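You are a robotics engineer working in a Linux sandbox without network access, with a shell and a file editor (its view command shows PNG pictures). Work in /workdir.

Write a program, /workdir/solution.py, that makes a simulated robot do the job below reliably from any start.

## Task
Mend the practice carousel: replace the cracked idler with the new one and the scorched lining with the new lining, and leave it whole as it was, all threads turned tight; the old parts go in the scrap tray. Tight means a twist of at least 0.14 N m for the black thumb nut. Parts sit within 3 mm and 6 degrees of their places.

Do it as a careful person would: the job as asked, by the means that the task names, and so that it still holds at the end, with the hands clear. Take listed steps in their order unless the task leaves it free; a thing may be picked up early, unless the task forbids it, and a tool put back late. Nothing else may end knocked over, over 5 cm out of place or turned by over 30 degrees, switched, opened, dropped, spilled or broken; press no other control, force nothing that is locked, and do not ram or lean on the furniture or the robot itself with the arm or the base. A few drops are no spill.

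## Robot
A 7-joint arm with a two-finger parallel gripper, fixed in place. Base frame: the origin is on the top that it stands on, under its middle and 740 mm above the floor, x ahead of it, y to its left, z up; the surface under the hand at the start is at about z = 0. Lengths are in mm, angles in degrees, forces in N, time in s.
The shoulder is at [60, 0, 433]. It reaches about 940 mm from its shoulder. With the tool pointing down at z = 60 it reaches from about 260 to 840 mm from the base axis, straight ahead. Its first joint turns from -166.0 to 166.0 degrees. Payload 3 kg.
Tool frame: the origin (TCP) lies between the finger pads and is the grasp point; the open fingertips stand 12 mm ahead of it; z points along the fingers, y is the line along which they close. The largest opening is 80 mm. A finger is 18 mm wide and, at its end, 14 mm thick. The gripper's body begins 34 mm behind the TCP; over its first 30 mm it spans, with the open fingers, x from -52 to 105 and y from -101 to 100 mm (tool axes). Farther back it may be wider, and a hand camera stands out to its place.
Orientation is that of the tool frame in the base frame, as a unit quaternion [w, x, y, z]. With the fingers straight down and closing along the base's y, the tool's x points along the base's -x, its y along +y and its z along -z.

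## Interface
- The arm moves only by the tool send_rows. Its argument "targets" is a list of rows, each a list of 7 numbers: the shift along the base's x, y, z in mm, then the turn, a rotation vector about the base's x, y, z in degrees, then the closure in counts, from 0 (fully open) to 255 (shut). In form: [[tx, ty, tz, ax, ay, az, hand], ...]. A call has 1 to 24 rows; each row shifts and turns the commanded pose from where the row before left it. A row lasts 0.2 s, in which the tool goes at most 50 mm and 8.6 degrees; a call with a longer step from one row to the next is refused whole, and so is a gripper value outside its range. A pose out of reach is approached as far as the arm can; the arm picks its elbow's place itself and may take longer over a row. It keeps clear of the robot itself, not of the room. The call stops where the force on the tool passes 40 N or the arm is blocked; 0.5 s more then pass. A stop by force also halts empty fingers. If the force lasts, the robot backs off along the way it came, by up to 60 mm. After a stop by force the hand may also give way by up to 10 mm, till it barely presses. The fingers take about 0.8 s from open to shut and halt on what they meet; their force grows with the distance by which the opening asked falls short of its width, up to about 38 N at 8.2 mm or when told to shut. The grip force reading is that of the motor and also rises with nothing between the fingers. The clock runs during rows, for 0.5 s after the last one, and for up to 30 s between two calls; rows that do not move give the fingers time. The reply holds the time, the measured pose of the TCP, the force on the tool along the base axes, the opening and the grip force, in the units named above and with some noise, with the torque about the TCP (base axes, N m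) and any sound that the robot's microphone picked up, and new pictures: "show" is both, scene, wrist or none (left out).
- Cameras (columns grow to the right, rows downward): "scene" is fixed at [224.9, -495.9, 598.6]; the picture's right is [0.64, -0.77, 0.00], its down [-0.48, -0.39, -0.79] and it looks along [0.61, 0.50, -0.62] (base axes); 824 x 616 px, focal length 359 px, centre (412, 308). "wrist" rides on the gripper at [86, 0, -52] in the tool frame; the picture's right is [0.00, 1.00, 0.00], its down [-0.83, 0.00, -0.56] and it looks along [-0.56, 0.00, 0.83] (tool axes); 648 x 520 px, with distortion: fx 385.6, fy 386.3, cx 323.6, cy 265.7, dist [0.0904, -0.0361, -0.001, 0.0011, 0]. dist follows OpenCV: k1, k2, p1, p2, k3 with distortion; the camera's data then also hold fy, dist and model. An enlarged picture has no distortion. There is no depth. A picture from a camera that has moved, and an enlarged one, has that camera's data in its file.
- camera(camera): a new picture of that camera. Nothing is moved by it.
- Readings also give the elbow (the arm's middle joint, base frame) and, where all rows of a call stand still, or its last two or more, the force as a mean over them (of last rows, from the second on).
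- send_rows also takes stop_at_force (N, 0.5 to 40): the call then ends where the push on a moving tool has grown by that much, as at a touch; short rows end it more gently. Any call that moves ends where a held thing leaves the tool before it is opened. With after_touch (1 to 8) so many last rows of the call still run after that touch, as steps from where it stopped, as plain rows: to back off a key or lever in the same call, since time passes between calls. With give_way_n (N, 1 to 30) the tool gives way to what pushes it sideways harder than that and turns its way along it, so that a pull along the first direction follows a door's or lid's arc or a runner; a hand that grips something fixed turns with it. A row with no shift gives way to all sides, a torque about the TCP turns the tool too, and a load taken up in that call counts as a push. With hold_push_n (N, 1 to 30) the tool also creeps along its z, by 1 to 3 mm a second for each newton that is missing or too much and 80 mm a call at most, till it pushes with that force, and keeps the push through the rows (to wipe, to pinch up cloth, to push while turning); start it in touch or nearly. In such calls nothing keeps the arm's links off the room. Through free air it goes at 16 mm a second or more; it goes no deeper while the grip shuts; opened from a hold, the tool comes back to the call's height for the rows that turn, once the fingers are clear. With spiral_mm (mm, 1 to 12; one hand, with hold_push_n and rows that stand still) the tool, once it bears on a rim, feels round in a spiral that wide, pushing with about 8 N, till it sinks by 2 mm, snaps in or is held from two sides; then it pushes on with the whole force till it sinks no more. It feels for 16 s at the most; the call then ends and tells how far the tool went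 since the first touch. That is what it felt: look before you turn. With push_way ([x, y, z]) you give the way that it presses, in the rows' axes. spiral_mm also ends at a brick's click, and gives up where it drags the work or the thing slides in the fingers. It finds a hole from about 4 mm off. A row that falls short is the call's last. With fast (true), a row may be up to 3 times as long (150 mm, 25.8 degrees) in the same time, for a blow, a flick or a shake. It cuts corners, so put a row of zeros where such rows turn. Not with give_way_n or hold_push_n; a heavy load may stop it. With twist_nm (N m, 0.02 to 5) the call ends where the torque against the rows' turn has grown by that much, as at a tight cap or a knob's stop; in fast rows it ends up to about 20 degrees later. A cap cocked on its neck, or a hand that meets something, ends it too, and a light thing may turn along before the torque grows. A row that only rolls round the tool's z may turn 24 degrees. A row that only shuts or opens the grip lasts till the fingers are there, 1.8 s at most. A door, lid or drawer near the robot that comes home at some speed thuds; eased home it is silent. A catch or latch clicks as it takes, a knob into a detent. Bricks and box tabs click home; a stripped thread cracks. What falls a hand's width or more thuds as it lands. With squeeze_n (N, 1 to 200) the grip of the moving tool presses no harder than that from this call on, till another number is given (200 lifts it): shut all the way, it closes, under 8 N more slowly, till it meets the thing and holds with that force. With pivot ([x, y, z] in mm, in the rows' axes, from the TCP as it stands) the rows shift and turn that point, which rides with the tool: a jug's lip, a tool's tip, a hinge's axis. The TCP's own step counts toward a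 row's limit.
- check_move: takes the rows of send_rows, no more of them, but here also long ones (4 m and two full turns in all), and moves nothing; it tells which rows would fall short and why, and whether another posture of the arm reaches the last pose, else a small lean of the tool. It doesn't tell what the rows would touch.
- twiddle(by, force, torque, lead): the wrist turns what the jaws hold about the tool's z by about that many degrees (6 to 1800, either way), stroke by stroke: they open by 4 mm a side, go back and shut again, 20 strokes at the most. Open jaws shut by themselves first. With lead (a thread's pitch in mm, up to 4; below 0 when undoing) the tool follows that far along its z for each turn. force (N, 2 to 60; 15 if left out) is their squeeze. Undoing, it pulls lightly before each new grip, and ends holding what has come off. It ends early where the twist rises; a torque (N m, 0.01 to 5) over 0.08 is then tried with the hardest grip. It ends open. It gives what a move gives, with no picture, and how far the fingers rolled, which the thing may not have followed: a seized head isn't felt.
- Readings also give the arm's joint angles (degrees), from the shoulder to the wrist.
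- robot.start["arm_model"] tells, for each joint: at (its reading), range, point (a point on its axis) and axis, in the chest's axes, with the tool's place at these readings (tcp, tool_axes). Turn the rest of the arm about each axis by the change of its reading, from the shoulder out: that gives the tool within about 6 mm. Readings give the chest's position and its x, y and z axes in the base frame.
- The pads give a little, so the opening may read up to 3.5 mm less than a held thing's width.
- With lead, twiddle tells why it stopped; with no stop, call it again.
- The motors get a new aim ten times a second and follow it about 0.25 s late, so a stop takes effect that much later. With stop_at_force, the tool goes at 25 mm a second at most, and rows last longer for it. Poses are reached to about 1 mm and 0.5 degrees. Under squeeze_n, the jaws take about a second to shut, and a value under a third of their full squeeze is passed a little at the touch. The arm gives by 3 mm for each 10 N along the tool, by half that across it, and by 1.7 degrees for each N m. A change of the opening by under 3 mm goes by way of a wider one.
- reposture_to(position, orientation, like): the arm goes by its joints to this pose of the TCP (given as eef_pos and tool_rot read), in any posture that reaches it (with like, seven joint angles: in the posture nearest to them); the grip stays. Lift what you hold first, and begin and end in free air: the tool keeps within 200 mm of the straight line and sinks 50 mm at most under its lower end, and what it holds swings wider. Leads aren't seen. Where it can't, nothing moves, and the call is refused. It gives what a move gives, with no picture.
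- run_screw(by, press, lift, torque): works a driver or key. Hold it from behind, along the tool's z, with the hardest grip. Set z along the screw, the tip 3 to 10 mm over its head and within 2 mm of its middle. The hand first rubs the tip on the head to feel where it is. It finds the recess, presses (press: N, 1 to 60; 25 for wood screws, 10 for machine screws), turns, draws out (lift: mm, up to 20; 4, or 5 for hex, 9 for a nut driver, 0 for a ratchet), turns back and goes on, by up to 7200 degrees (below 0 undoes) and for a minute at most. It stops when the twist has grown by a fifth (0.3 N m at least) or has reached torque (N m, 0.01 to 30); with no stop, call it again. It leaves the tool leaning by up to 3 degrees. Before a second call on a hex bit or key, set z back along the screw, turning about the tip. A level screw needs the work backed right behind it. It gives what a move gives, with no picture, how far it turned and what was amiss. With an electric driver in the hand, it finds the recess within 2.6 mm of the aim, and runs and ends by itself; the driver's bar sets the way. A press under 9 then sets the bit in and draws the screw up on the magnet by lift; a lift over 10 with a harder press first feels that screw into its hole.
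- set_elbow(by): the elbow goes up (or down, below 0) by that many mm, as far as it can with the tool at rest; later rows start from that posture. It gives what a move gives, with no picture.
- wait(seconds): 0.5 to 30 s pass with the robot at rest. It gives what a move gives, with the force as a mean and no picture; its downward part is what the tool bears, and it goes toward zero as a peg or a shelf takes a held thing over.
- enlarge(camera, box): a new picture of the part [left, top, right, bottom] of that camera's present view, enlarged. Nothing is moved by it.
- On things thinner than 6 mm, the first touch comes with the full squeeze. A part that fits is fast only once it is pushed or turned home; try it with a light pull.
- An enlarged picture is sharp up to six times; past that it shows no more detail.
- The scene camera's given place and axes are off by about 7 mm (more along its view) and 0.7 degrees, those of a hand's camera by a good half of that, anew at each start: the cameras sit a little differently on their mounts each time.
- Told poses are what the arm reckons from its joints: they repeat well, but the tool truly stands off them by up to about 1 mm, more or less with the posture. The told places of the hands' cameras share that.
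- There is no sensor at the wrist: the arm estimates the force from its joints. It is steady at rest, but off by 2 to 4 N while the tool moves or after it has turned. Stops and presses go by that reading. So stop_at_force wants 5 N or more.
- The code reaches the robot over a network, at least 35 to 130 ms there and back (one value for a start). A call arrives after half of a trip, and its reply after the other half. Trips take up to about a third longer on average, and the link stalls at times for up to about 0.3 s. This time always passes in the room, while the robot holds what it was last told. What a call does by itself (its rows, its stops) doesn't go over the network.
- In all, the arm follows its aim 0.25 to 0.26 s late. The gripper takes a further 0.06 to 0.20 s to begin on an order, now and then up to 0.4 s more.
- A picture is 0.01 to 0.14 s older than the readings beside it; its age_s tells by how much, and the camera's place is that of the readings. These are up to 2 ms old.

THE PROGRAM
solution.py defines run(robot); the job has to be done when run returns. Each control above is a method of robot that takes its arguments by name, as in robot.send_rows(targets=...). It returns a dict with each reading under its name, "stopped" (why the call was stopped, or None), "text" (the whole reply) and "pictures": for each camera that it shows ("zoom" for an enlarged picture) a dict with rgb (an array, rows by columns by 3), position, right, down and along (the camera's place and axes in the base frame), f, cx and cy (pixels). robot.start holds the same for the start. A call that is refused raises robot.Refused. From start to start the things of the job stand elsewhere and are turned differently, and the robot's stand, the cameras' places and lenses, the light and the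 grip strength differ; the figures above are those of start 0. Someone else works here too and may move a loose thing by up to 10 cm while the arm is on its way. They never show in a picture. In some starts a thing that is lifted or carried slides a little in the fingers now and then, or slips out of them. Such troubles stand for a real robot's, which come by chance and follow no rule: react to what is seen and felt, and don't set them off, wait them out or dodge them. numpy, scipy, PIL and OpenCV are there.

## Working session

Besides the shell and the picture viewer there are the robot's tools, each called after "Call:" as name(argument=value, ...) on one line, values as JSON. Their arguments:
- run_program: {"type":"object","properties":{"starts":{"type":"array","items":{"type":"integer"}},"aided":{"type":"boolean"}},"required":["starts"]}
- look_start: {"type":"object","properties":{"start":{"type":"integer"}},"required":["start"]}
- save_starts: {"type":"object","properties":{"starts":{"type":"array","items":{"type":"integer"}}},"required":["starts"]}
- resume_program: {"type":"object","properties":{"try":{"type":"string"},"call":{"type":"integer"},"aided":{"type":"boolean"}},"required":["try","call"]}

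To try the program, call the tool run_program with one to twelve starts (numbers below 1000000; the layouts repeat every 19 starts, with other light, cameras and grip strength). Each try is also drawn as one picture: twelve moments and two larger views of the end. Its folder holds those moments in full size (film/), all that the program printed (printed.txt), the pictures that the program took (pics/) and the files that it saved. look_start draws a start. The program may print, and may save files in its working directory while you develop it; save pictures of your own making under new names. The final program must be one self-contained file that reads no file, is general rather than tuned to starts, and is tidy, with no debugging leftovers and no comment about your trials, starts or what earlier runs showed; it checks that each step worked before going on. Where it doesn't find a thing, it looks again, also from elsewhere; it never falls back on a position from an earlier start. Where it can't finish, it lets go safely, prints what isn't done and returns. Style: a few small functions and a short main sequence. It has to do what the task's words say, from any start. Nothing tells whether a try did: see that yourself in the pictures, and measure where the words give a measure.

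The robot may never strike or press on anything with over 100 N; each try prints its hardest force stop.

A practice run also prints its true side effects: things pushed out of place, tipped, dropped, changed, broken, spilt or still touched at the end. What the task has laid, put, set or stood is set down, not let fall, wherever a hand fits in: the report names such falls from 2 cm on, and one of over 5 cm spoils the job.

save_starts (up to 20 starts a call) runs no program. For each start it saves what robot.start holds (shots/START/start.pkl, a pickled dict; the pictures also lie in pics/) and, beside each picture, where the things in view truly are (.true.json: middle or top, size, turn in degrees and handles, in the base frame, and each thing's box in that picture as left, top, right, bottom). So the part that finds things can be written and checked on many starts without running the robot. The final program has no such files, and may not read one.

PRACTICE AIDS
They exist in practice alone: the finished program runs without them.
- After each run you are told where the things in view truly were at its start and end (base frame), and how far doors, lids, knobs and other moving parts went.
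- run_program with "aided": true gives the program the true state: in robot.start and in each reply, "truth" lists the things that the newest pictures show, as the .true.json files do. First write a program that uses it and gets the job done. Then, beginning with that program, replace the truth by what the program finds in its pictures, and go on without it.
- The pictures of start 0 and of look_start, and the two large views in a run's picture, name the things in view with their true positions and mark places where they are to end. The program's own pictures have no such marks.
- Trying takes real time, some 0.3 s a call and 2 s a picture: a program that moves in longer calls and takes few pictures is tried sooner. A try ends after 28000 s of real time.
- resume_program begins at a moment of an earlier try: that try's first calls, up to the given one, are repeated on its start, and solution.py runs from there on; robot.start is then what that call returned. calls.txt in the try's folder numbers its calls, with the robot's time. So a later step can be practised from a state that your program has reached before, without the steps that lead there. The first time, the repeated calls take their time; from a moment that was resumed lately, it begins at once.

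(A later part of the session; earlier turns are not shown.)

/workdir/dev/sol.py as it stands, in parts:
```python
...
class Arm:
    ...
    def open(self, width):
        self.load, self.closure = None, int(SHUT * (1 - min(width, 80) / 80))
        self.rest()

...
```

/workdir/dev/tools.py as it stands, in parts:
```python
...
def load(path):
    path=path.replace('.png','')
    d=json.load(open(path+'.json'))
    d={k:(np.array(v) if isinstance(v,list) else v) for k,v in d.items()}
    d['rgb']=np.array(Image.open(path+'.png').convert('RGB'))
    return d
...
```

View /workdir/runs/031_start114/film.png

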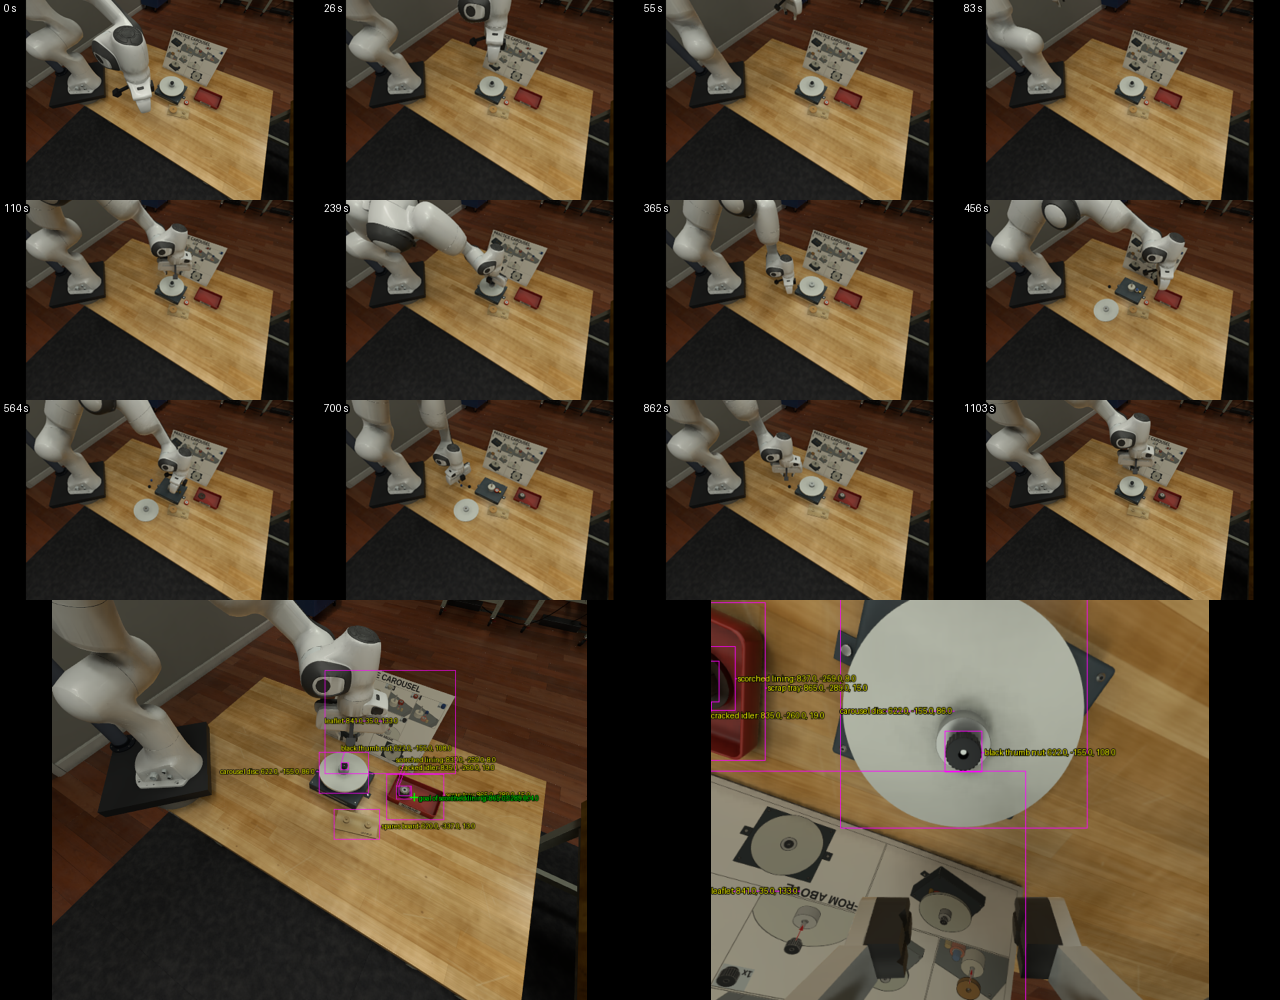

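```bash
cd /workdir/runs/031_start114; ls; ls pics | wc -l; ls pics | tail -8; ls film; cat printed.txt; tail -30 calls.txt | tr '\n' ';'
```

```text
calls.txt
film
film.png
pics
printed.txt
solution.py
208
518_wrist.json
518_wrist.png
519_zoom.json
519_zoom.png
537_wrist.json
537_wrist.png
538_zoom.json
538_zoom.png
00_0s.png
01_26s.png
02_55s.png
03_83s.png
04_110s.png
05_239s.png
06_365s.png
07_456s.png
08_564s.png
09_700s.png
10_862s.png
11_1103s.png
Trying again: the idler cap is no longer where it was.
The carousel is mended.
468 903.6 s send_rows;469 904.6 s send_rows;470 908.2 s send_rows;471 909.1 s send_rows;472 909.9 s send_rows;473 910.0 s camera;474 911.7 s enlarge;475 914.1 s send_rows;476 917.7 s send_rows;477 918.5 s send_rows;478 918.6 s camera;479 918.7 s enlarge;480 921.6 s send_rows;481 922.4 s send_rows;482 925.4 s send_rows;483 989.5 s twiddle;484 1051.9 s twiddle;485 1086.3 s twiddle;486 1087.7 s send_rows;487 1088.7 s send_rows;488 1089.6 s send_rows;489 1090.6 s send_rows;490 1092.2 s send_rows;491 1093.4 s send_rows;492 1095.2 s send_rows;493 1096.0 s send_rows;494 1096.8 s send_rows;495 1096.9 s camera;496 1098.9 s enlarge;497 1102.8 s send_rows;
```

```bash
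cd /workdir/dev; cat > inside.py <<'E'
# montage: for each run, the last wrist view of the open carousel (the one after which the disc is fetched) and the view after the cap is on
import sys,glob,json,re,numpy as np,cv2
from PIL import Image, ImageDraw
tiles=[]
for r in sorted(glob.glob(f'/workdir/runs/{sys.argv[1]}_*')):
    P=sorted(glob.glob(r+'/pics/*_wrist.json'),key=lambda f:int(f.split('/')[-1].split('_')[0]))
    J=[json.load(open(p)) for p in P]; last=np.array(J[-1]['position'])
    Z={int(f.split('/')[-1].split('_')[0]) for f in glob.glob(r+'/pics/*_zoom.json')}
    n=[int(p.split('/')[-1].split('_')[0]) for p in P]
    high=[i for i in range(len(P)) if n[i]+1 not in Z and np.linalg.norm((J[i]['position']-last)[:2])>60]
    i=max(k for k in range(high[-1]) if np.linalg.norm(J[k]['position']-last)<12)
    im=Image.open(P[i].replace('.json','.png')).convert('RGB').crop((130,70,520,390)); im=im.point(lambda v:int(255*(v/255)**0.75))
    ImageDraw.Draw(im).text((4,4),r.split('/')[-1],fill=(255,255,0)); tiles.append(im)
c=4; W,H=tiles[0].size; M=Image.new('RGB',(c*W,-(-len(tiles)//c)*H))
for k,t in enumerate(tiles): M.paste(t,(k%c*W,k//c*H))
M.save(f'/workdir/v/inside_{sys.argv[1]}.png')
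E
python3 inside.py 031
```

```text
(no output)
```

View /workdir/v/inside_031.png

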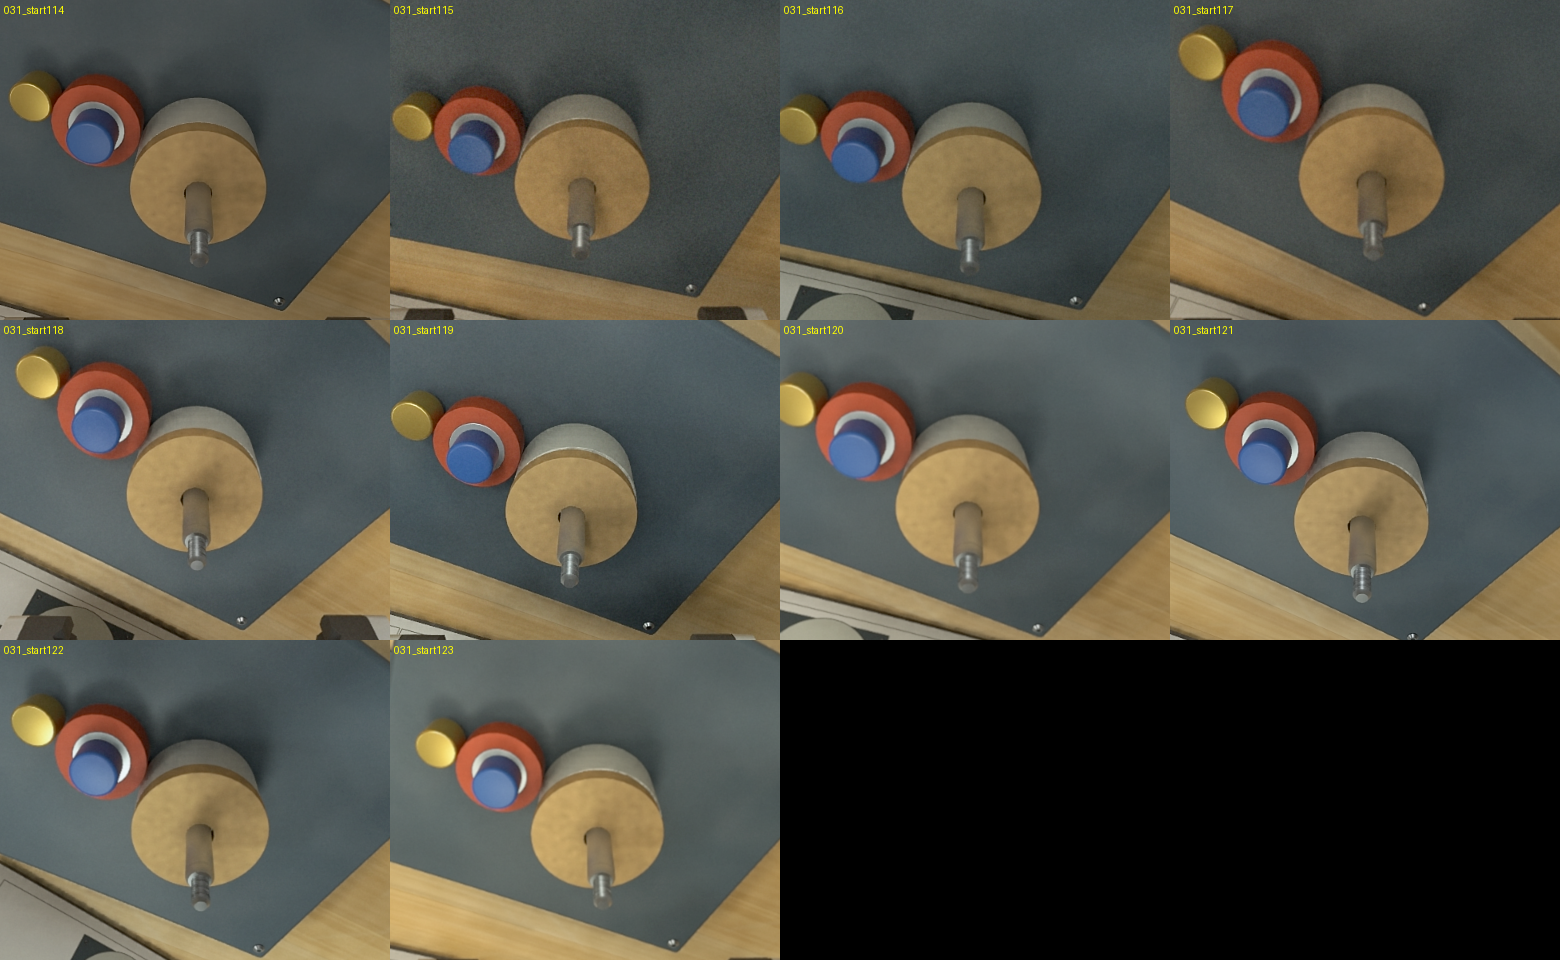

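Call:
run_program(starts=[124,125,126,127,128,129,130,131,132,1900,1902,1908])

```text
start 124: the program ran to its end; ended at 1058 s after 468 calls; force stops 0; side effects: none; picture: runs/032_start124/film.png
truly, at the start (base frame, mm): new idler middle [697.0, 73.0, 7.0], turned 172.0 degrees; new lining middle [682.0, 182.0, 22.0], turned 2.0 degrees; carousel disc middle [400.0, 230.0, 86.0], turned 0.0 degrees; black thumb nut middle [400.0, 230.0, 108.0], turned 0.0 degrees; scrap tray top [670.0, 310.0, 4.0], turned 0.0 degrees; spares board middle [720.0, 183.0, 13.0], turned 2.0 degrees
truly, at the end (base frame, mm): carousel disc middle [400.0, 230.0, 86.0], turned 2.0 degrees; black thumb nut middle [400.0, 230.0, 108.0], turned -86.0 degrees; cracked idler middle [698.0, 309.0, 11.0], turned 26.0 degrees; scorched lining middle [644.0, 311.0, 8.0], turned 40.0 degrees; scrap tray top [670.0, 310.0, 4.0], turned 0.0 degrees; leaflet middle [392.0, 521.0, 133.0], turned 3.0 degrees; scrap tray middle [670.0, 310.0, 15.0], turned 0.0 degrees; spares board middle [720.0, 183.0, 13.0], turned 2.0 degrees
The carousel is mended.

start 125: the program ran to its end; ended at 1093 s after 502 calls; force stops 0; side effects: none; picture: runs/032_start125/film.png
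truly, at the start (base frame, mm): new idler middle [493.0, 155.0, 7.0], turned 178.0 degrees; new lining middle [585.0, 175.0, 22.0], turned 5.0 degrees; carousel disc middle [400.0, 280.0, 86.0], turned 0.0 degrees; black thumb nut middle [400.0, 280.0, 108.0], turned 0.0 degrees; scrap tray top [670.0, 360.0, 4.0], turned 0.0 degrees
truly, at the end (base frame, mm): carousel disc middle [400.0, 280.0, 86.0], turned 7.0 degrees; black thumb nut middle [400.0, 280.0, 108.0], turned -176.0 degrees; cracked idler middle [706.0, 360.0, 11.0], turned 29.0 degrees; scorched lining middle [644.0, 361.0, 8.0], turned 44.0 degrees; scrap tray top [670.0, 360.0, 4.0], turned 0.0 degrees; leaflet middle [369.0, 547.0, 133.0], turned 4.0 degrees; spares board middle [623.0, 178.0, 13.0], turned 5.0 degrees; scrap tray middle [670.0, 360.0, 15.0], turned 0.0 degrees
Trying again: the thumb nut is no longer where it was.
The carousel is mended.

start 126: the program ran to its end; ended at 1055 s after 468 calls; force stops 0; side effects: none; picture: runs/032_start126/film.png
truly, at the start (base frame, mm): new idler middle [752.0, 50.0, 7.0], turned -115.0 degrees; new lining middle [556.0, 62.0, 22.0], turned -8.0 degrees; carousel disc middle [400.0, 180.0, 86.0], turned 0.0 degrees; black thumb nut middle [400.0, 180.0, 108.0], turned 0.0 degrees; scrap tray top [670.0, 260.0, 4.0], turned 0.0 degrees; leaflet middle [344.0, 447.0, 133.0], turned -1.0 degrees
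truly, at the end (base frame, mm): carousel disc middle [400.0, 180.0, 86.0], turned -1.0 degrees; black thumb nut middle [400.0, 180.0, 108.0], turned -166.0 degrees; cracked idler middle [707.0, 258.0, 11.0], turned 22.0 degrees; scorched lining middle [654.0, 258.0, 8.0], turned 43.0 degrees; scrap tray top [671.0, 260.0, 4.0], turned 0.0 degrees; leaflet middle [344.0, 447.0, 133.0], turned -1.0 degrees; spares board middle [593.0, 56.0, 13.0], turned -8.0 degrees; scrap tray middle [671.0, 260.0, 15.0], turned 0.0 degrees
The carousel is mended.

start 127: the program ran to its end; ended at 1083 s after 492 calls; force stops 0; side effects: none; picture: runs/032_start127/film.png
truly, at the start (base frame, mm): new idler middle [673.0, 100.0, 13.0], turned 117.0 degrees; new lining middle [603.0, 31.0, 22.0], turned 15.0 degrees; carousel disc middle [450.0, 180.0, 86.0], turned 0.0 degrees; black thumb nut middle [450.0, 180.0, 108.0], turned 0.0 degrees; scrap tray top [720.0, 260.0, 4.0], turned 0.0 degrees; spares board middle [640.0, 41.0, 13.0], turned 15.0 degrees
truly, at the end (base frame, mm): carousel disc middle [450.0, 180.0, 86.0], turned -1.0 degrees; black thumb nut middle [450.0, 180.0, 108.0], turned 164.0 degrees; cracked idler middle [747.0, 260.0, 11.0], turned 21.0 degrees; scorched lining middle [694.0, 259.0, 8.0], turned 41.0 degrees; scrap tray top [721.0, 260.0, 4.0], turned 0.0 degrees; leaflet middle [332.0, 443.0, 133.0], turned 8.0 degrees; spares board middle [640.0, 41.0, 13.0], turned 15.0 degrees; scrap tray middle [721.0, 260.0, 15.0], turned 0.0 degrees
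The carousel is mended.

start 128: the program ran to its end; ended at 1067 s after 482 calls; force stops 0; side effects: none; picture: runs/032_start128/film.png
truly, at the start (base frame, mm): new idler middle [567.0, 47.0, 7.0], turned -53.0 degrees; new lining middle [728.0, 92.0, 22.0], turned 28.0 degrees; carousel disc middle [500.0, 180.0, 86.0], turned 0.0 degrees; black thumb nut middle [500.0, 180.0, 108.0], turned 0.0 degrees; scrap tray top [770.0, 260.0, 4.0], turned 0.0 degrees; leaflet middle [394.0, 417.0, 133.0], turned -6.0 degrees
truly, at the end (base frame, mm): carousel disc middle [500.0, 180.0, 86.0], turned 1.0 degrees; black thumb nut middle [500.0, 180.0, 108.0], turned -174.0 degrees; cracked idler middle [796.0, 261.0, 11.0], turned 20.0 degrees; scorched lining middle [740.0, 263.0, 8.0], turned 43.0 degrees; scrap tray top [770.0, 260.0, 4.0], turned 0.0 degrees; leaflet middle [394.0, 417.0, 133.0], turned -6.0 degrees; spares board middle [761.0, 110.0, 13.0], turned 28.0 degrees; scrap tray middle [770.0, 260.0, 15.0], turned 0.0 degrees
The carousel is mended.

start 129: the program ran to its end; ended at 1088 s after 485 calls; force stops 0; side effects: none; picture: runs/032_start129/film.png
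truly, at the start (base frame, mm): new idler middle [593.0, 276.0, 7.0], turned 139.0 degrees; new lining middle [735.0, 240.0, 22.0], turned 21.0 degrees; carousel disc middle [450.0, 330.0, 86.0], turned 0.0 degrees; black thumb nut middle [450.0, 330.0, 108.0], turned 0.0 degrees; scrap tray top [720.0, 410.0, 4.0], turned 0.0 degrees
truly, at the end (base frame, mm): carousel disc middle [450.0, 330.0, 86.0], turned -1.0 degrees; black thumb nut middle [450.0, 330.0, 108.0], turned 179.0 degrees; cracked idler middle [746.0, 401.0, 11.0], turned 30.0 degrees; scorched lining middle [693.0, 409.0, 8.0], turned 41.0 degrees; scrap tray top [720.0, 410.0, 4.0], turned 0.0 degrees; leaflet middle [373.0, 603.0, 133.0], turned 4.0 degrees; scrap tray middle [720.0, 410.0, 15.0], turned 0.0 degrees; spares board middle [771.0, 253.0, 13.0], turned 21.0 degrees
The carousel is mended.

start 130: the program ran to its end; ended at 1101 s after 510 calls; force stops 0; side effects: none; picture: runs/032_start130/film.png
truly, at the start (base frame, mm): new idler middle [677.0, 222.0, 12.0], turned 101.0 degrees; new lining middle [641.0, 148.0, 22.0], turned 28.0 degrees; carousel disc middle [450.0, 280.0, 86.0], turned 0.0 degrees; black thumb nut middle [450.0, 280.0, 108.0], turned 0.0 degrees; scrap tray top [720.0, 360.0, 4.0], turned 0.0 degrees; spares board middle [675.0, 165.0, 13.0], turned 28.0 degrees
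truly, at the end (base frame, mm): carousel disc middle [450.0, 280.0, 86.0], turned -1.0 degrees; black thumb nut middle [450.0, 280.0, 108.0], turned 172.0 degrees; cracked idler middle [747.0, 361.0, 11.0], turned 28.0 degrees; scorched lining middle [696.0, 358.0, 8.0], turned 40.0 degrees; scrap tray top [720.0, 360.0, 4.0], turned 0.0 degrees; leaflet middle [329.0, 557.0, 133.0], turned 5.0 degrees; spares board middle [675.0, 165.0, 13.0], turned 28.0 degrees; scrap tray middle [720.0, 360.0, 15.0], turned 0.0 degrees
The carousel is mended.

start 131: the program ran to its end; ended at 1074 s after 500 calls; force stops 0; side effects: none; picture: runs/032_start131/film.png
truly, at the start (base frame, mm): new idler middle [656.0, 156.0, 7.0], turned -67.0 degrees; new lining middle [783.0, 158.0, 22.0], turned 11.0 degrees; carousel disc middle [550.0, 280.0, 86.0], turned 0.0 degrees; black thumb nut middle [550.0, 280.0, 108.0], turned 0.0 degrees; scrap tray top [778.0, 335.0, 4.0], turned -4.0 degrees; leaflet middle [448.0, 522.0, 133.0], turned 1.0 degrees
truly, at the end (base frame, mm): carousel disc middle [550.0, 280.0, 86.0], turned 1.0 degrees; black thumb nut middle [550.0, 280.0, 108.0], turned 136.0 degrees; cracked idler middle [796.0, 323.0, 11.0], turned 23.0 degrees; scorched lining middle [740.0, 337.0, 8.0], turned 37.0 degrees; scrap tray top [778.0, 335.0, 4.0], turned -4.0 degrees; leaflet middle [448.0, 522.0, 133.0], turned 1.0 degrees; scrap tray middle [778.0, 335.0, 15.0], turned -4.0 degrees; spares board middle [820.0, 165.0, 13.0], turned 11.0 degrees
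The carousel is mended.

start 132: the program ran to its end; ended at 1083 s after 530 calls; force stops 0; side effects: none; picture: runs/032_start132/film.png
truly, at the start (base frame, mm): new idler middle [779.0, 139.0, 7.0], turned 50.0 degrees; new lining middle [622.0, 222.0, 22.0], turned -3.0 degrees; carousel disc middle [450.0, 280.0, 86.0], turned 0.0 degrees; black thumb nut middle [450.0, 280.0, 108.0], turned 0.0 degrees; scrap tray top [720.0, 360.0, 4.0], turned 0.0 degrees
truly, at the end (base frame, mm): carousel disc middle [450.0, 280.0, 86.0], turned -1.0 degrees; black thumb nut middle [450.0, 280.0, 108.0], turned 162.0 degrees; cracked idler middle [747.0, 362.0, 11.0], turned 27.0 degrees; scorched lining middle [693.0, 362.0, 8.0], turned 36.0 degrees; scrap tray top [720.0, 360.0, 4.0], turned 0.0 degrees; leaflet middle [345.0, 515.0, 133.0], turned 0.0 degrees; spares board middle [660.0, 220.0, 13.0], turned -3.0 degrees; scrap tray middle [720.0, 360.0, 15.0], turned 0.0 degrees
Trying again: the disc is no longer where it was.
The carousel is mended.

start 1900: the program ran to its end; ended at 1067 s after 481 calls; force stops 0; side effects: none; picture: runs/032_start1900/film.png
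truly, at the start (base frame, mm): new idler middle [702.0, -284.0, 7.0], turned 14.0 degrees; new lining middle [587.0, -318.0, 22.0], turned -30.0 degrees; carousel disc middle [622.0, -156.0, 86.0], turned -45.0 degrees; black thumb nut middle [622.0, -156.0, 108.0], turned -45.0 degrees; scrap tray top [870.0, -290.0, 4.0], turned -45.0 degrees
truly, at the end (base frame, mm): carousel disc middle [622.0, -156.0, 86.0], turned -48.0 degrees; black thumb nut middle [622.0, -156.0, 108.0], turned 169.0 degrees; cracked idler middle [839.0, -258.0, 19.0], turned -7.0 degrees; scorched lining middle [838.0, -258.0, 8.0], turned -23.0 degrees; scrap tray top [867.0, -288.0, 4.0], turned -45.0 degrees; spares board middle [620.0, -337.0, 13.0], turned -30.0 degrees; leaflet middle [841.0, 35.0, 133.0], turned -48.0 degrees; scrap tray middle [867.0, -288.0, 15.0], turned -45.0 degrees
The carousel is mended.

start 1902: the program ran to its end; ended at 1088 s after 497 calls; force stops 0; side effects: none; picture: runs/032_start1902/film.png
truly, at the start (base frame, mm): new idler middle [872.0, 162.0, 7.0], turned -148.0 degrees; new lining middle [703.0, 95.0, 22.0], turned 20.0 degrees; carousel disc middle [500.0, 180.0, 86.0], turned 0.0 degrees; black thumb nut middle [500.0, 180.0, 108.0], turned 0.0 degrees; scrap tray top [770.0, 260.0, 4.0], turned 0.0 degrees; leaflet middle [440.0, 410.0, 133.0], turned -2.0 degrees
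truly, at the end (base frame, mm): carousel disc middle [500.0, 180.0, 86.0], turned 2.0 degrees; black thumb nut middle [500.0, 180.0, 108.0], turned -168.0 degrees; cracked idler middle [797.0, 263.0, 11.0], turned 20.0 degrees; scorched lining middle [743.0, 262.0, 8.0], turned 58.0 degrees; scrap tray top [771.0, 262.0, 4.0], turned 1.0 degrees; leaflet middle [440.0, 410.0, 133.0], turned -2.0 degrees; spares board middle [738.0, 108.0, 13.0], turned 20.0 degrees; scrap tray middle [771.0, 262.0, 15.0], turned 1.0 degrees
The carousel is mended.

start 1908: the program ran to its end; ended at 1064 s after 475 calls; force stops 0; side effects: none; picture: runs/032_start1908/film.png
truly, at the start (base frame, mm): new idler middle [811.0, 204.0, 14.0], turned -178.0 degrees; new lining middle [704.0, 155.0, 22.0], turned 25.0 degrees; carousel disc middle [450.0, 280.0, 86.0], turned 0.0 degrees; black thumb nut middle [450.0, 280.0, 108.0], turned 0.0 degrees; scrap tray top [720.0, 360.0, 4.0], turned 0.0 degrees; leaflet middle [339.0, 538.0, 133.0], turned -13.0 degrees
truly, at the end (base frame, mm): carousel disc middle [450.0, 280.0, 86.0], turned 0.0 degrees; black thumb nut middle [450.0, 280.0, 108.0], turned -169.0 degrees; cracked idler middle [746.0, 360.0, 11.0], turned 28.0 degrees; scorched lining middle [695.0, 359.0, 8.0], turned 40.0 degrees; scrap tray top [721.0, 360.0, 4.0], turned 0.0 degrees; leaflet middle [339.0, 539.0, 133.0], turned -13.0 degrees; scrap tray middle [721.0, 360.0, 15.0], turned 0.0 degrees; spares board middle [739.0, 171.0, 13.0], turned 25.0 degrees
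The carousel is mended.
```

```bash
cd /workdir/dev; python3 inside.py 032
```

```text
(no output)
```

View /workdir/v/inside_032.png

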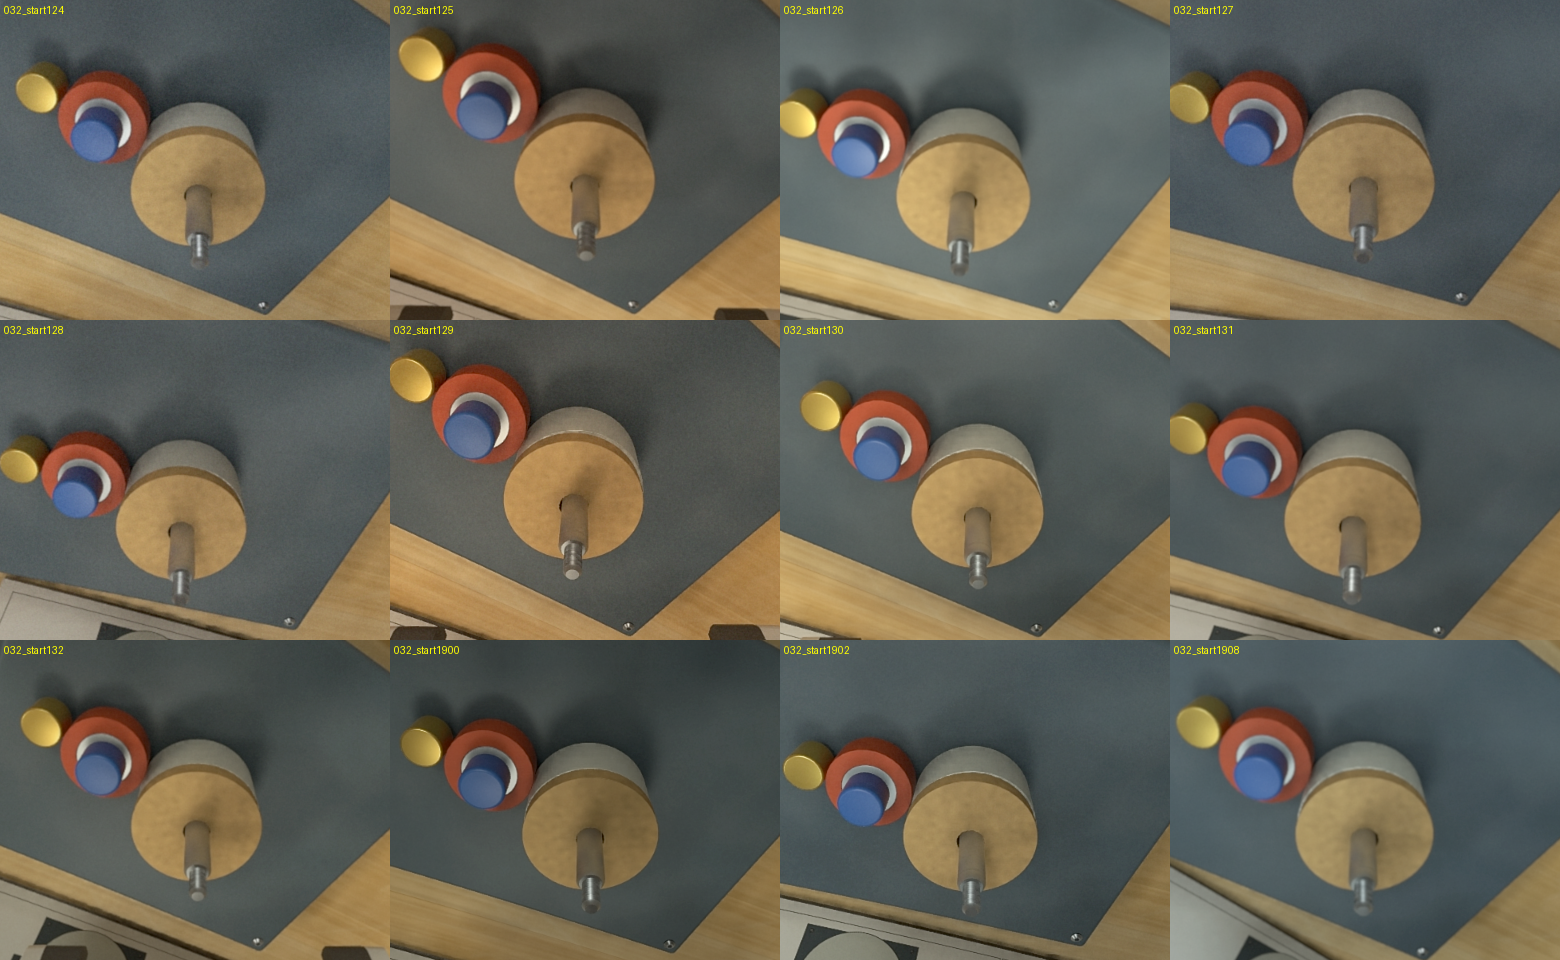

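View /workdir/runs/032_start1908/film.png

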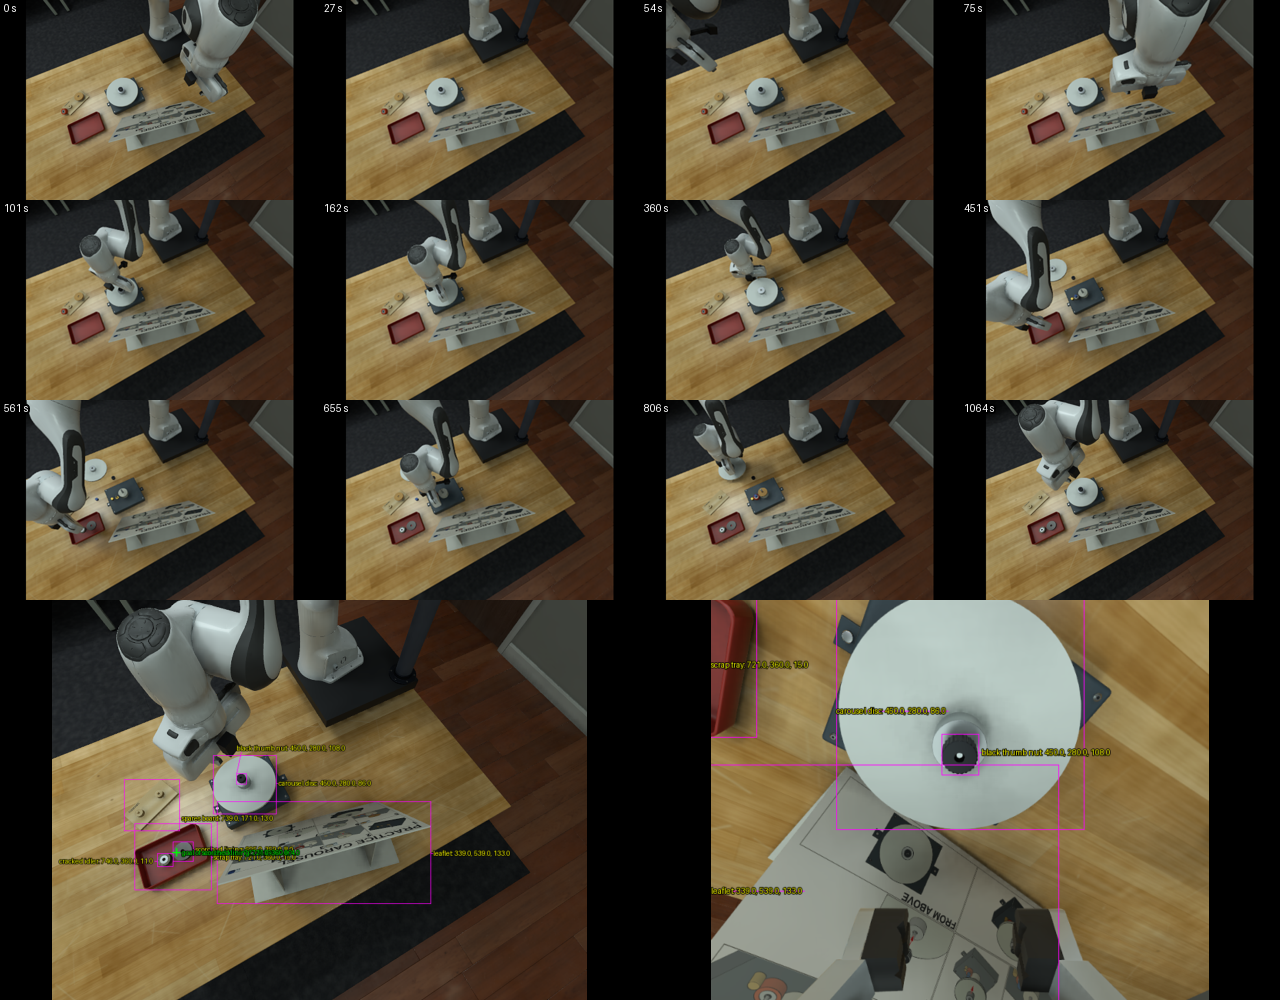

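Call:
run_program(starts=[5003,27419,61877,104729,230561,314159,402211,555001,660013,771234,888887,999331])

```text
start 5003: the program ran to its end; ended at 1102 s after 478 calls; force stops 0; side effects: none; picture: runs/033_start5003/film.png
truly, at the start (base frame, mm): new idler middle [766.0, 203.0, 14.0], turned -3.0 degrees; new lining middle [660.0, 180.0, 22.0], turned -12.0 degrees; carousel disc middle [400.0, 230.0, 86.0], turned 0.0 degrees; black thumb nut middle [400.0, 230.0, 108.0], turned 0.0 degrees; scrap tray top [670.0, 310.0, 4.0], turned 0.0 degrees; leaflet middle [309.0, 463.0, 133.0], turned 6.0 degrees; spares board middle [697.0, 172.0, 13.0], turned -12.0 degrees
truly, at the end (base frame, mm): carousel disc middle [400.0, 230.0, 86.0], turned 2.0 degrees; black thumb nut middle [400.0, 230.0, 108.0], turned 120.0 degrees; cracked idler middle [696.0, 307.0, 11.0], turned 26.0 degrees; scorched lining middle [644.0, 308.0, 8.0], turned 40.0 degrees; scrap tray top [671.0, 310.0, 4.0], turned 0.0 degrees; leaflet middle [309.0, 463.0, 133.0], turned 6.0 degrees; scrap tray middle [671.0, 310.0, 15.0], turned 0.0 degrees; spares board middle [697.0, 172.0, 13.0], turned -12.0 degrees
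The carousel is mended.

start 27419: the program ran to its end; ended at 1107 s after 515 calls; force stops 0; side effects: none; picture: runs/033_start27419/film.png
truly, at the start (base frame, mm): new idler middle [872.0, 162.0, 7.0], turned -148.0 degrees; new lining middle [703.0, 95.0, 22.0], turned 20.0 degrees; carousel disc middle [500.0, 180.0, 86.0], turned 0.0 degrees; black thumb nut middle [500.0, 180.0, 108.0], turned 0.0 degrees; scrap tray top [770.0, 260.0, 4.0], turned 0.0 degrees
truly, at the end (base frame, mm): carousel disc middle [500.0, 180.0, 86.0], turned -2.0 degrees; black thumb nut middle [500.0, 180.0, 108.0], turned 167.0 degrees; cracked idler middle [797.0, 261.0, 11.0], turned 20.0 degrees; scorched lining middle [742.0, 261.0, 8.0], turned 40.0 degrees; scrap tray top [770.0, 261.0, 4.0], turned 1.0 degrees; leaflet middle [440.0, 410.0, 133.0], turned -2.0 degrees; spares board middle [738.0, 108.0, 13.0], turned 20.0 degrees; scrap tray middle [770.0, 261.0, 15.0], turned 1.0 degrees
The carousel is mended.

start 61877: the program ran to its end; ended at 1108 s after 500 calls; force stops 0; side effects: none; picture: runs/033_start61877/film.png
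truly, at the start (base frame, mm): new idler middle [673.0, 100.0, 13.0], turned 117.0 degrees; new lining middle [603.0, 31.0, 22.0], turned 15.0 degrees; carousel disc middle [450.0, 180.0, 86.0], turned 0.0 degrees; black thumb nut middle [450.0, 180.0, 108.0], turned 0.0 degrees; scrap tray top [720.0, 260.0, 4.0], turned 0.0 degrees; leaflet middle [332.0, 443.0, 133.0], turned 8.0 degrees
truly, at the end (base frame, mm): carousel disc middle [450.0, 180.0, 86.0], turned 0.0 degrees; black thumb nut middle [450.0, 180.0, 108.0], turned 177.0 degrees; cracked idler middle [747.0, 256.0, 11.0], turned 20.0 degrees; scorched lining middle [693.0, 257.0, 8.0], turned 26.0 degrees; scrap tray top [720.0, 260.0, 4.0], turned 0.0 degrees; leaflet middle [332.0, 443.0, 133.0], turned 8.0 degrees; spares board middle [640.0, 41.0, 13.0], turned 15.0 degrees; scrap tray middle [720.0, 260.0, 15.0], turned 0.0 degrees
The carousel is mended.

start 104729: the program ran to its end; ended at 1037 s after 474 calls; force stops 0; side effects: none; picture: runs/033_start104729/film.png
truly, at the start (base frame, mm): new idler middle [537.0, 106.0, 7.0], turned -77.0 degrees; new lining middle [684.0, 54.0, 22.0], turned 7.0 degrees; carousel disc middle [400.0, 130.0, 86.0], turned 0.0 degrees; black thumb nut middle [400.0, 130.0, 108.0], turned 0.0 degrees; scrap tray top [670.0, 210.0, 4.0], turned 0.0 degrees
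truly, at the end (base frame, mm): carousel disc middle [400.0, 130.0, 86.0], turned 0.0 degrees; black thumb nut middle [400.0, 130.0, 108.0], turned 166.0 degrees; cracked idler middle [715.0, 211.0, 11.0], turned 18.0 degrees; scorched lining middle [661.0, 209.0, 8.0], turned 39.0 degrees; scrap tray top [670.0, 210.0, 4.0], turned 0.0 degrees; leaflet middle [400.0, 403.0, 133.0], turned -5.0 degrees; scrap tray middle [670.0, 210.0, 15.0], turned 0.0 degrees; spares board middle [721.0, 58.0, 13.0], turned 7.0 degrees
The carousel is mended.

start 230561: the program ran to its end; ended at 1080 s after 484 calls; force stops 0; side effects: none; picture: runs/033_start230561/film.png
truly, at the start (base frame, mm): new idler middle [593.0, 276.0, 7.0], turned 139.0 degrees; new lining middle [735.0, 240.0, 22.0], turned 21.0 degrees; carousel disc middle [450.0, 330.0, 86.0], turned 0.0 degrees; black thumb nut middle [450.0, 330.0, 108.0], turned 0.0 degrees; scrap tray top [720.0, 410.0, 4.0], turned 0.0 degrees; leaflet middle [373.0, 603.0, 133.0], turned 4.0 degrees; scrap tray middle [720.0, 410.0, 15.0], turned 0.0 degrees
truly, at the end (base frame, mm): carousel disc middle [450.0, 330.0, 86.0], turned -2.0 degrees; black thumb nut middle [450.0, 330.0, 108.0], turned 154.0 degrees; cracked idler middle [747.0, 401.0, 11.0], turned 31.0 degrees; scorched lining middle [692.0, 412.0, 8.0], turned 41.0 degrees; scrap tray top [720.0, 410.0, 4.0], turned 0.0 degrees; leaflet middle [373.0, 603.0, 133.0], turned 4.0 degrees; scrap tray middle [720.0, 410.0, 15.0], turned 0.0 degrees; spares board middle [771.0, 253.0, 13.0], turned 21.0 degrees
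The carousel is mended.

start 314159: the program ran to its end; ended at 1104 s after 514 calls; force stops 1, the hardest at 40 N; side effects: none; picture: runs/033_start314159/film.png
truly, at the start (base frame, mm): new idler middle [673.0, 100.0, 13.0], turned 117.0 degrees; new lining middle [603.0, 31.0, 22.0], turned 15.0 degrees; carousel disc middle [450.0, 180.0, 86.0], turned 0.0 degrees; black thumb nut middle [450.0, 180.0, 108.0], turned 0.0 degrees; scrap tray top [720.0, 260.0, 4.0], turned 0.0 degrees; spares board middle [640.0, 41.0, 13.0], turned 15.0 degrees
truly, at the end (base frame, mm): carousel disc middle [450.0, 180.0, 86.0], turned 2.0 degrees; black thumb nut middle [450.0, 180.0, 108.0], turned -166.0 degrees; cracked idler middle [746.0, 258.0, 11.0], turned 21.0 degrees; scorched lining middle [693.0, 259.0, 8.0], turned 44.0 degrees; scrap tray top [720.0, 260.0, 4.0], turned 0.0 degrees; leaflet middle [332.0, 443.0, 133.0], turned 8.0 degrees; spares board middle [640.0, 41.0, 13.0], turned 15.0 degrees; scrap tray middle [720.0, 260.0, 15.0], turned 0.0 degrees
The carousel is mended.

start 402211: the program ran to its end; ended at 1078 s after 489 calls; force stops 0; side effects: none; picture: runs/033_start402211/film.png
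truly, at the start (base frame, mm): new idler middle [702.0, -284.0, 7.0], turned 14.0 degrees; new lining middle [587.0, -318.0, 22.0], turned -30.0 degrees; carousel disc middle [622.0, -156.0, 86.0], turned -45.0 degrees; black thumb nut middle [622.0, -156.0, 108.0], turned -45.0 degrees; scrap tray top [870.0, -290.0, 4.0], turned -45.0 degrees; leaflet middle [841.0, 35.0, 133.0], turned -48.0 degrees
truly, at the end (base frame, mm): carousel disc middle [622.0, -156.0, 86.0], turned -41.0 degrees; black thumb nut middle [622.0, -156.0, 108.0], turned 120.0 degrees; cracked idler middle [835.0, -264.0, 19.0], turned -19.0 degrees; scorched lining middle [834.0, -265.0, 8.0], turned -18.0 degrees; scrap tray top [865.0, -292.0, 4.0], turned -45.0 degrees; spares board middle [620.0, -337.0, 13.0], turned -30.0 degrees; leaflet middle [841.0, 35.0, 133.0], turned -48.0 degrees; scrap tray middle [865.0, -292.0, 15.0], turned -45.0 degrees
The carousel is mended.

start 555001: the program ran to its end; ended at 1044 s after 478 calls; force stops 0; side effects: none; picture: runs/033_start555001/film.png
truly, at the start (base frame, mm): new idler middle [493.0, 155.0, 7.0], turned 178.0 degrees; new lining middle [585.0, 175.0, 22.0], turned 5.0 degrees; carousel disc middle [400.0, 280.0, 86.0], turned 0.0 degrees; black thumb nut middle [400.0, 280.0, 108.0], turned 0.0 degrees; scrap tray top [670.0, 360.0, 4.0], turned 0.0 degrees; leaflet middle [369.0, 547.0, 133.0], turned 4.0 degrees
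truly, at the end (base frame, mm): carousel disc middle [400.0, 280.0, 86.0], turned 3.0 degrees; black thumb nut middle [400.0, 280.0, 108.0], turned 165.0 degrees; cracked idler middle [708.0, 360.0, 11.0], turned 18.0 degrees; scorched lining middle [646.0, 359.0, 8.0], turned 44.0 degrees; scrap tray top [671.0, 360.0, 4.0], turned 0.0 degrees; leaflet middle [369.0, 547.0, 133.0], turned 4.0 degrees; spares board middle [623.0, 178.0, 13.0], turned 5.0 degrees; scrap tray middle [671.0, 360.0, 15.0], turned 0.0 degrees
The carousel is mended.

start 660013: the program ran to its end; ended at 1043 s after 472 calls; force stops 0; side effects: none; picture: runs/033_start660013/film.png
truly, at the start (base frame, mm): new idler middle [697.0, 73.0, 7.0], turned 172.0 degrees; new lining middle [682.0, 182.0, 22.0], turned 2.0 degrees; carousel disc middle [400.0, 230.0, 86.0], turned 0.0 degrees; black thumb nut middle [400.0, 230.0, 108.0], turned 0.0 degrees; scrap tray top [670.0, 310.0, 4.0], turned 0.0 degrees; leaflet middle [392.0, 521.0, 133.0], turned 3.0 degrees
truly, at the end (base frame, mm): carousel disc middle [400.0, 231.0, 86.0], turned 2.0 degrees; black thumb nut middle [400.0, 230.0, 108.0], turned -162.0 degrees; cracked idler middle [699.0, 309.0, 11.0], turned 25.0 degrees; scorched lining middle [645.0, 309.0, 8.0], turned 40.0 degrees; scrap tray top [671.0, 310.0, 4.0], turned 0.0 degrees; leaflet middle [392.0, 521.0, 133.0], turned 3.0 degrees; scrap tray middle [671.0, 310.0, 15.0], turned 0.0 degrees; spares board middle [720.0, 183.0, 13.0], turned 2.0 degrees
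The carousel is mended.

start 771234: the program ran to its end; ended at 1039 s after 481 calls; force stops 0; side effects: none; picture: runs/033_start771234/film.png
truly, at the start (base frame, mm): new idler middle [805.0, 141.0, 7.0], turned -107.0 degrees; new lining middle [683.0, 194.0, 22.0], turned -18.0 degrees; carousel disc middle [500.0, 280.0, 86.0], turned 0.0 degrees; black thumb nut middle [500.0, 280.0, 108.0], turned 0.0 degrees; scrap tray top [770.0, 360.0, 4.0], turned 0.0 degrees
truly, at the end (base frame, mm): carousel disc middle [500.0, 280.0, 86.0], turned 0.0 degrees; black thumb nut middle [500.0, 280.0, 108.0], turned -161.0 degrees; cracked idler middle [789.0, 363.0, 11.0], turned 40.0 degrees; scorched lining middle [736.0, 361.0, 8.0], turned 47.0 degrees; scrap tray top [771.0, 360.0, 4.0], turned 0.0 degrees; leaflet middle [549.0, 555.0, 133.0], turned 1.0 degrees; spares board middle [719.0, 182.0, 13.0], turned -18.0 degrees; scrap tray middle [771.0, 360.0, 15.0], turned 0.0 degrees
The carousel is mended.

start 888887: the program ran to its end; ended at 1063 s after 475 calls; force stops 0; side effects: none; picture: runs/033_start888887/film.png
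truly, at the start (base frame, mm): new idler middle [697.0, 73.0, 7.0], turned 172.0 degrees; new lining middle [682.0, 182.0, 22.0], turned 2.0 degrees; carousel disc middle [400.0, 230.0, 86.0], turned 0.0 degrees; black thumb nut middle [400.0, 230.0, 108.0], turned 0.0 degrees; scrap tray top [670.0, 310.0, 4.0], turned 0.0 degrees
truly, at the end (base frame, mm): carousel disc middle [400.0, 230.0, 86.0], turned -4.0 degrees; black thumb nut middle [400.0, 230.0, 108.0], turned -180.0 degrees; cracked idler middle [696.0, 310.0, 11.0], turned 17.0 degrees; scorched lining middle [643.0, 310.0, 8.0], turned 36.0 degrees; scrap tray top [670.0, 310.0, 4.0], turned 0.0 degrees; leaflet middle [392.0, 521.0, 133.0], turned 3.0 degrees; scrap tray middle [670.0, 310.0, 15.0], turned 0.0 degrees; spares board middle [720.0, 183.0, 13.0], turned 2.0 degrees
Trying again: the new idler is no longer where it was.
The carousel is mended.

start 999331: the program ran to its end; ended at 1059 s after 464 calls; force stops 0; side effects: none; picture: runs/033_start999331/film.png
truly, at the start (base frame, mm): new idler middle [777.0, 183.0, 7.0], turned 38.0 degrees; new lining middle [593.0, 179.0, 22.0], turned -8.0 degrees; carousel disc middle [400.0, 280.0, 86.0], turned 0.0 degrees; black thumb nut middle [400.0, 280.0, 108.0], turned 0.0 degrees; scrap tray top [629.0, 337.0, 4.0], turned -179.0 degrees; spares board middle [631.0, 174.0, 13.0], turned -8.0 degrees
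truly, at the end (base frame, mm): carousel disc middle [400.0, 280.0, 86.0], turned 3.0 degrees; black thumb nut middle [400.0, 280.0, 108.0], turned 179.0 degrees; cracked idler middle [656.0, 333.0, 11.0], turned 28.0 degrees; scorched lining middle [603.0, 333.0, 8.0], turned 45.0 degrees; scrap tray top [630.0, 337.0, 4.0], turned -179.0 degrees; leaflet middle [414.0, 579.0, 133.0], turned 0.0 degrees; scrap tray middle [630.0, 337.0, 15.0], turned -179.0 degrees; spares board middle [631.0, 174.0, 13.0], turned -8.0 degrees
The carousel is mended.
```

```bash
cd /workdir/dev; python3 inside.py 033; cat ../runs/03[123]_*/printed.txt | sort | uniq -c; md5sum ../solution.py ../runs/03[123]_*/solution.py | cut -d' ' -f1 | uniq -c; grep -n -i "start\b.*[0-9]\{2\}\|trial\|debug\|truth" ../solution.py; grep -n "#" ../solution.py
```

```text
     34 The carousel is mended.
      1 Trying again: the disc is no longer where it was.
      2 Trying again: the idler cap is no longer where it was.
      1 Trying again: the new idler didn't go down its pin.
      1 Trying again: the new idler is no longer where it was.
      1 Trying again: the thumb nut is no longer where it was.
     35 55c5725f775a0b66d62e2baf9a1294da
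425:        rims = [fit([view], DISC_RIM, start, UNTURNED, (20, 14, 9, 6, 4, 3, 2)) for start in starts]
14:# ---------------------------------------------------------------- geometry
66:# ---------------------------------------------------------------- the things of the job
201:# ---------------------------------------------------------------- pictures
447:# ---------------------------------------------------------------- the arm
616:# ---------------------------------------------------------------- the bench
822:# ---------------------------------------------------------------- the steps
```

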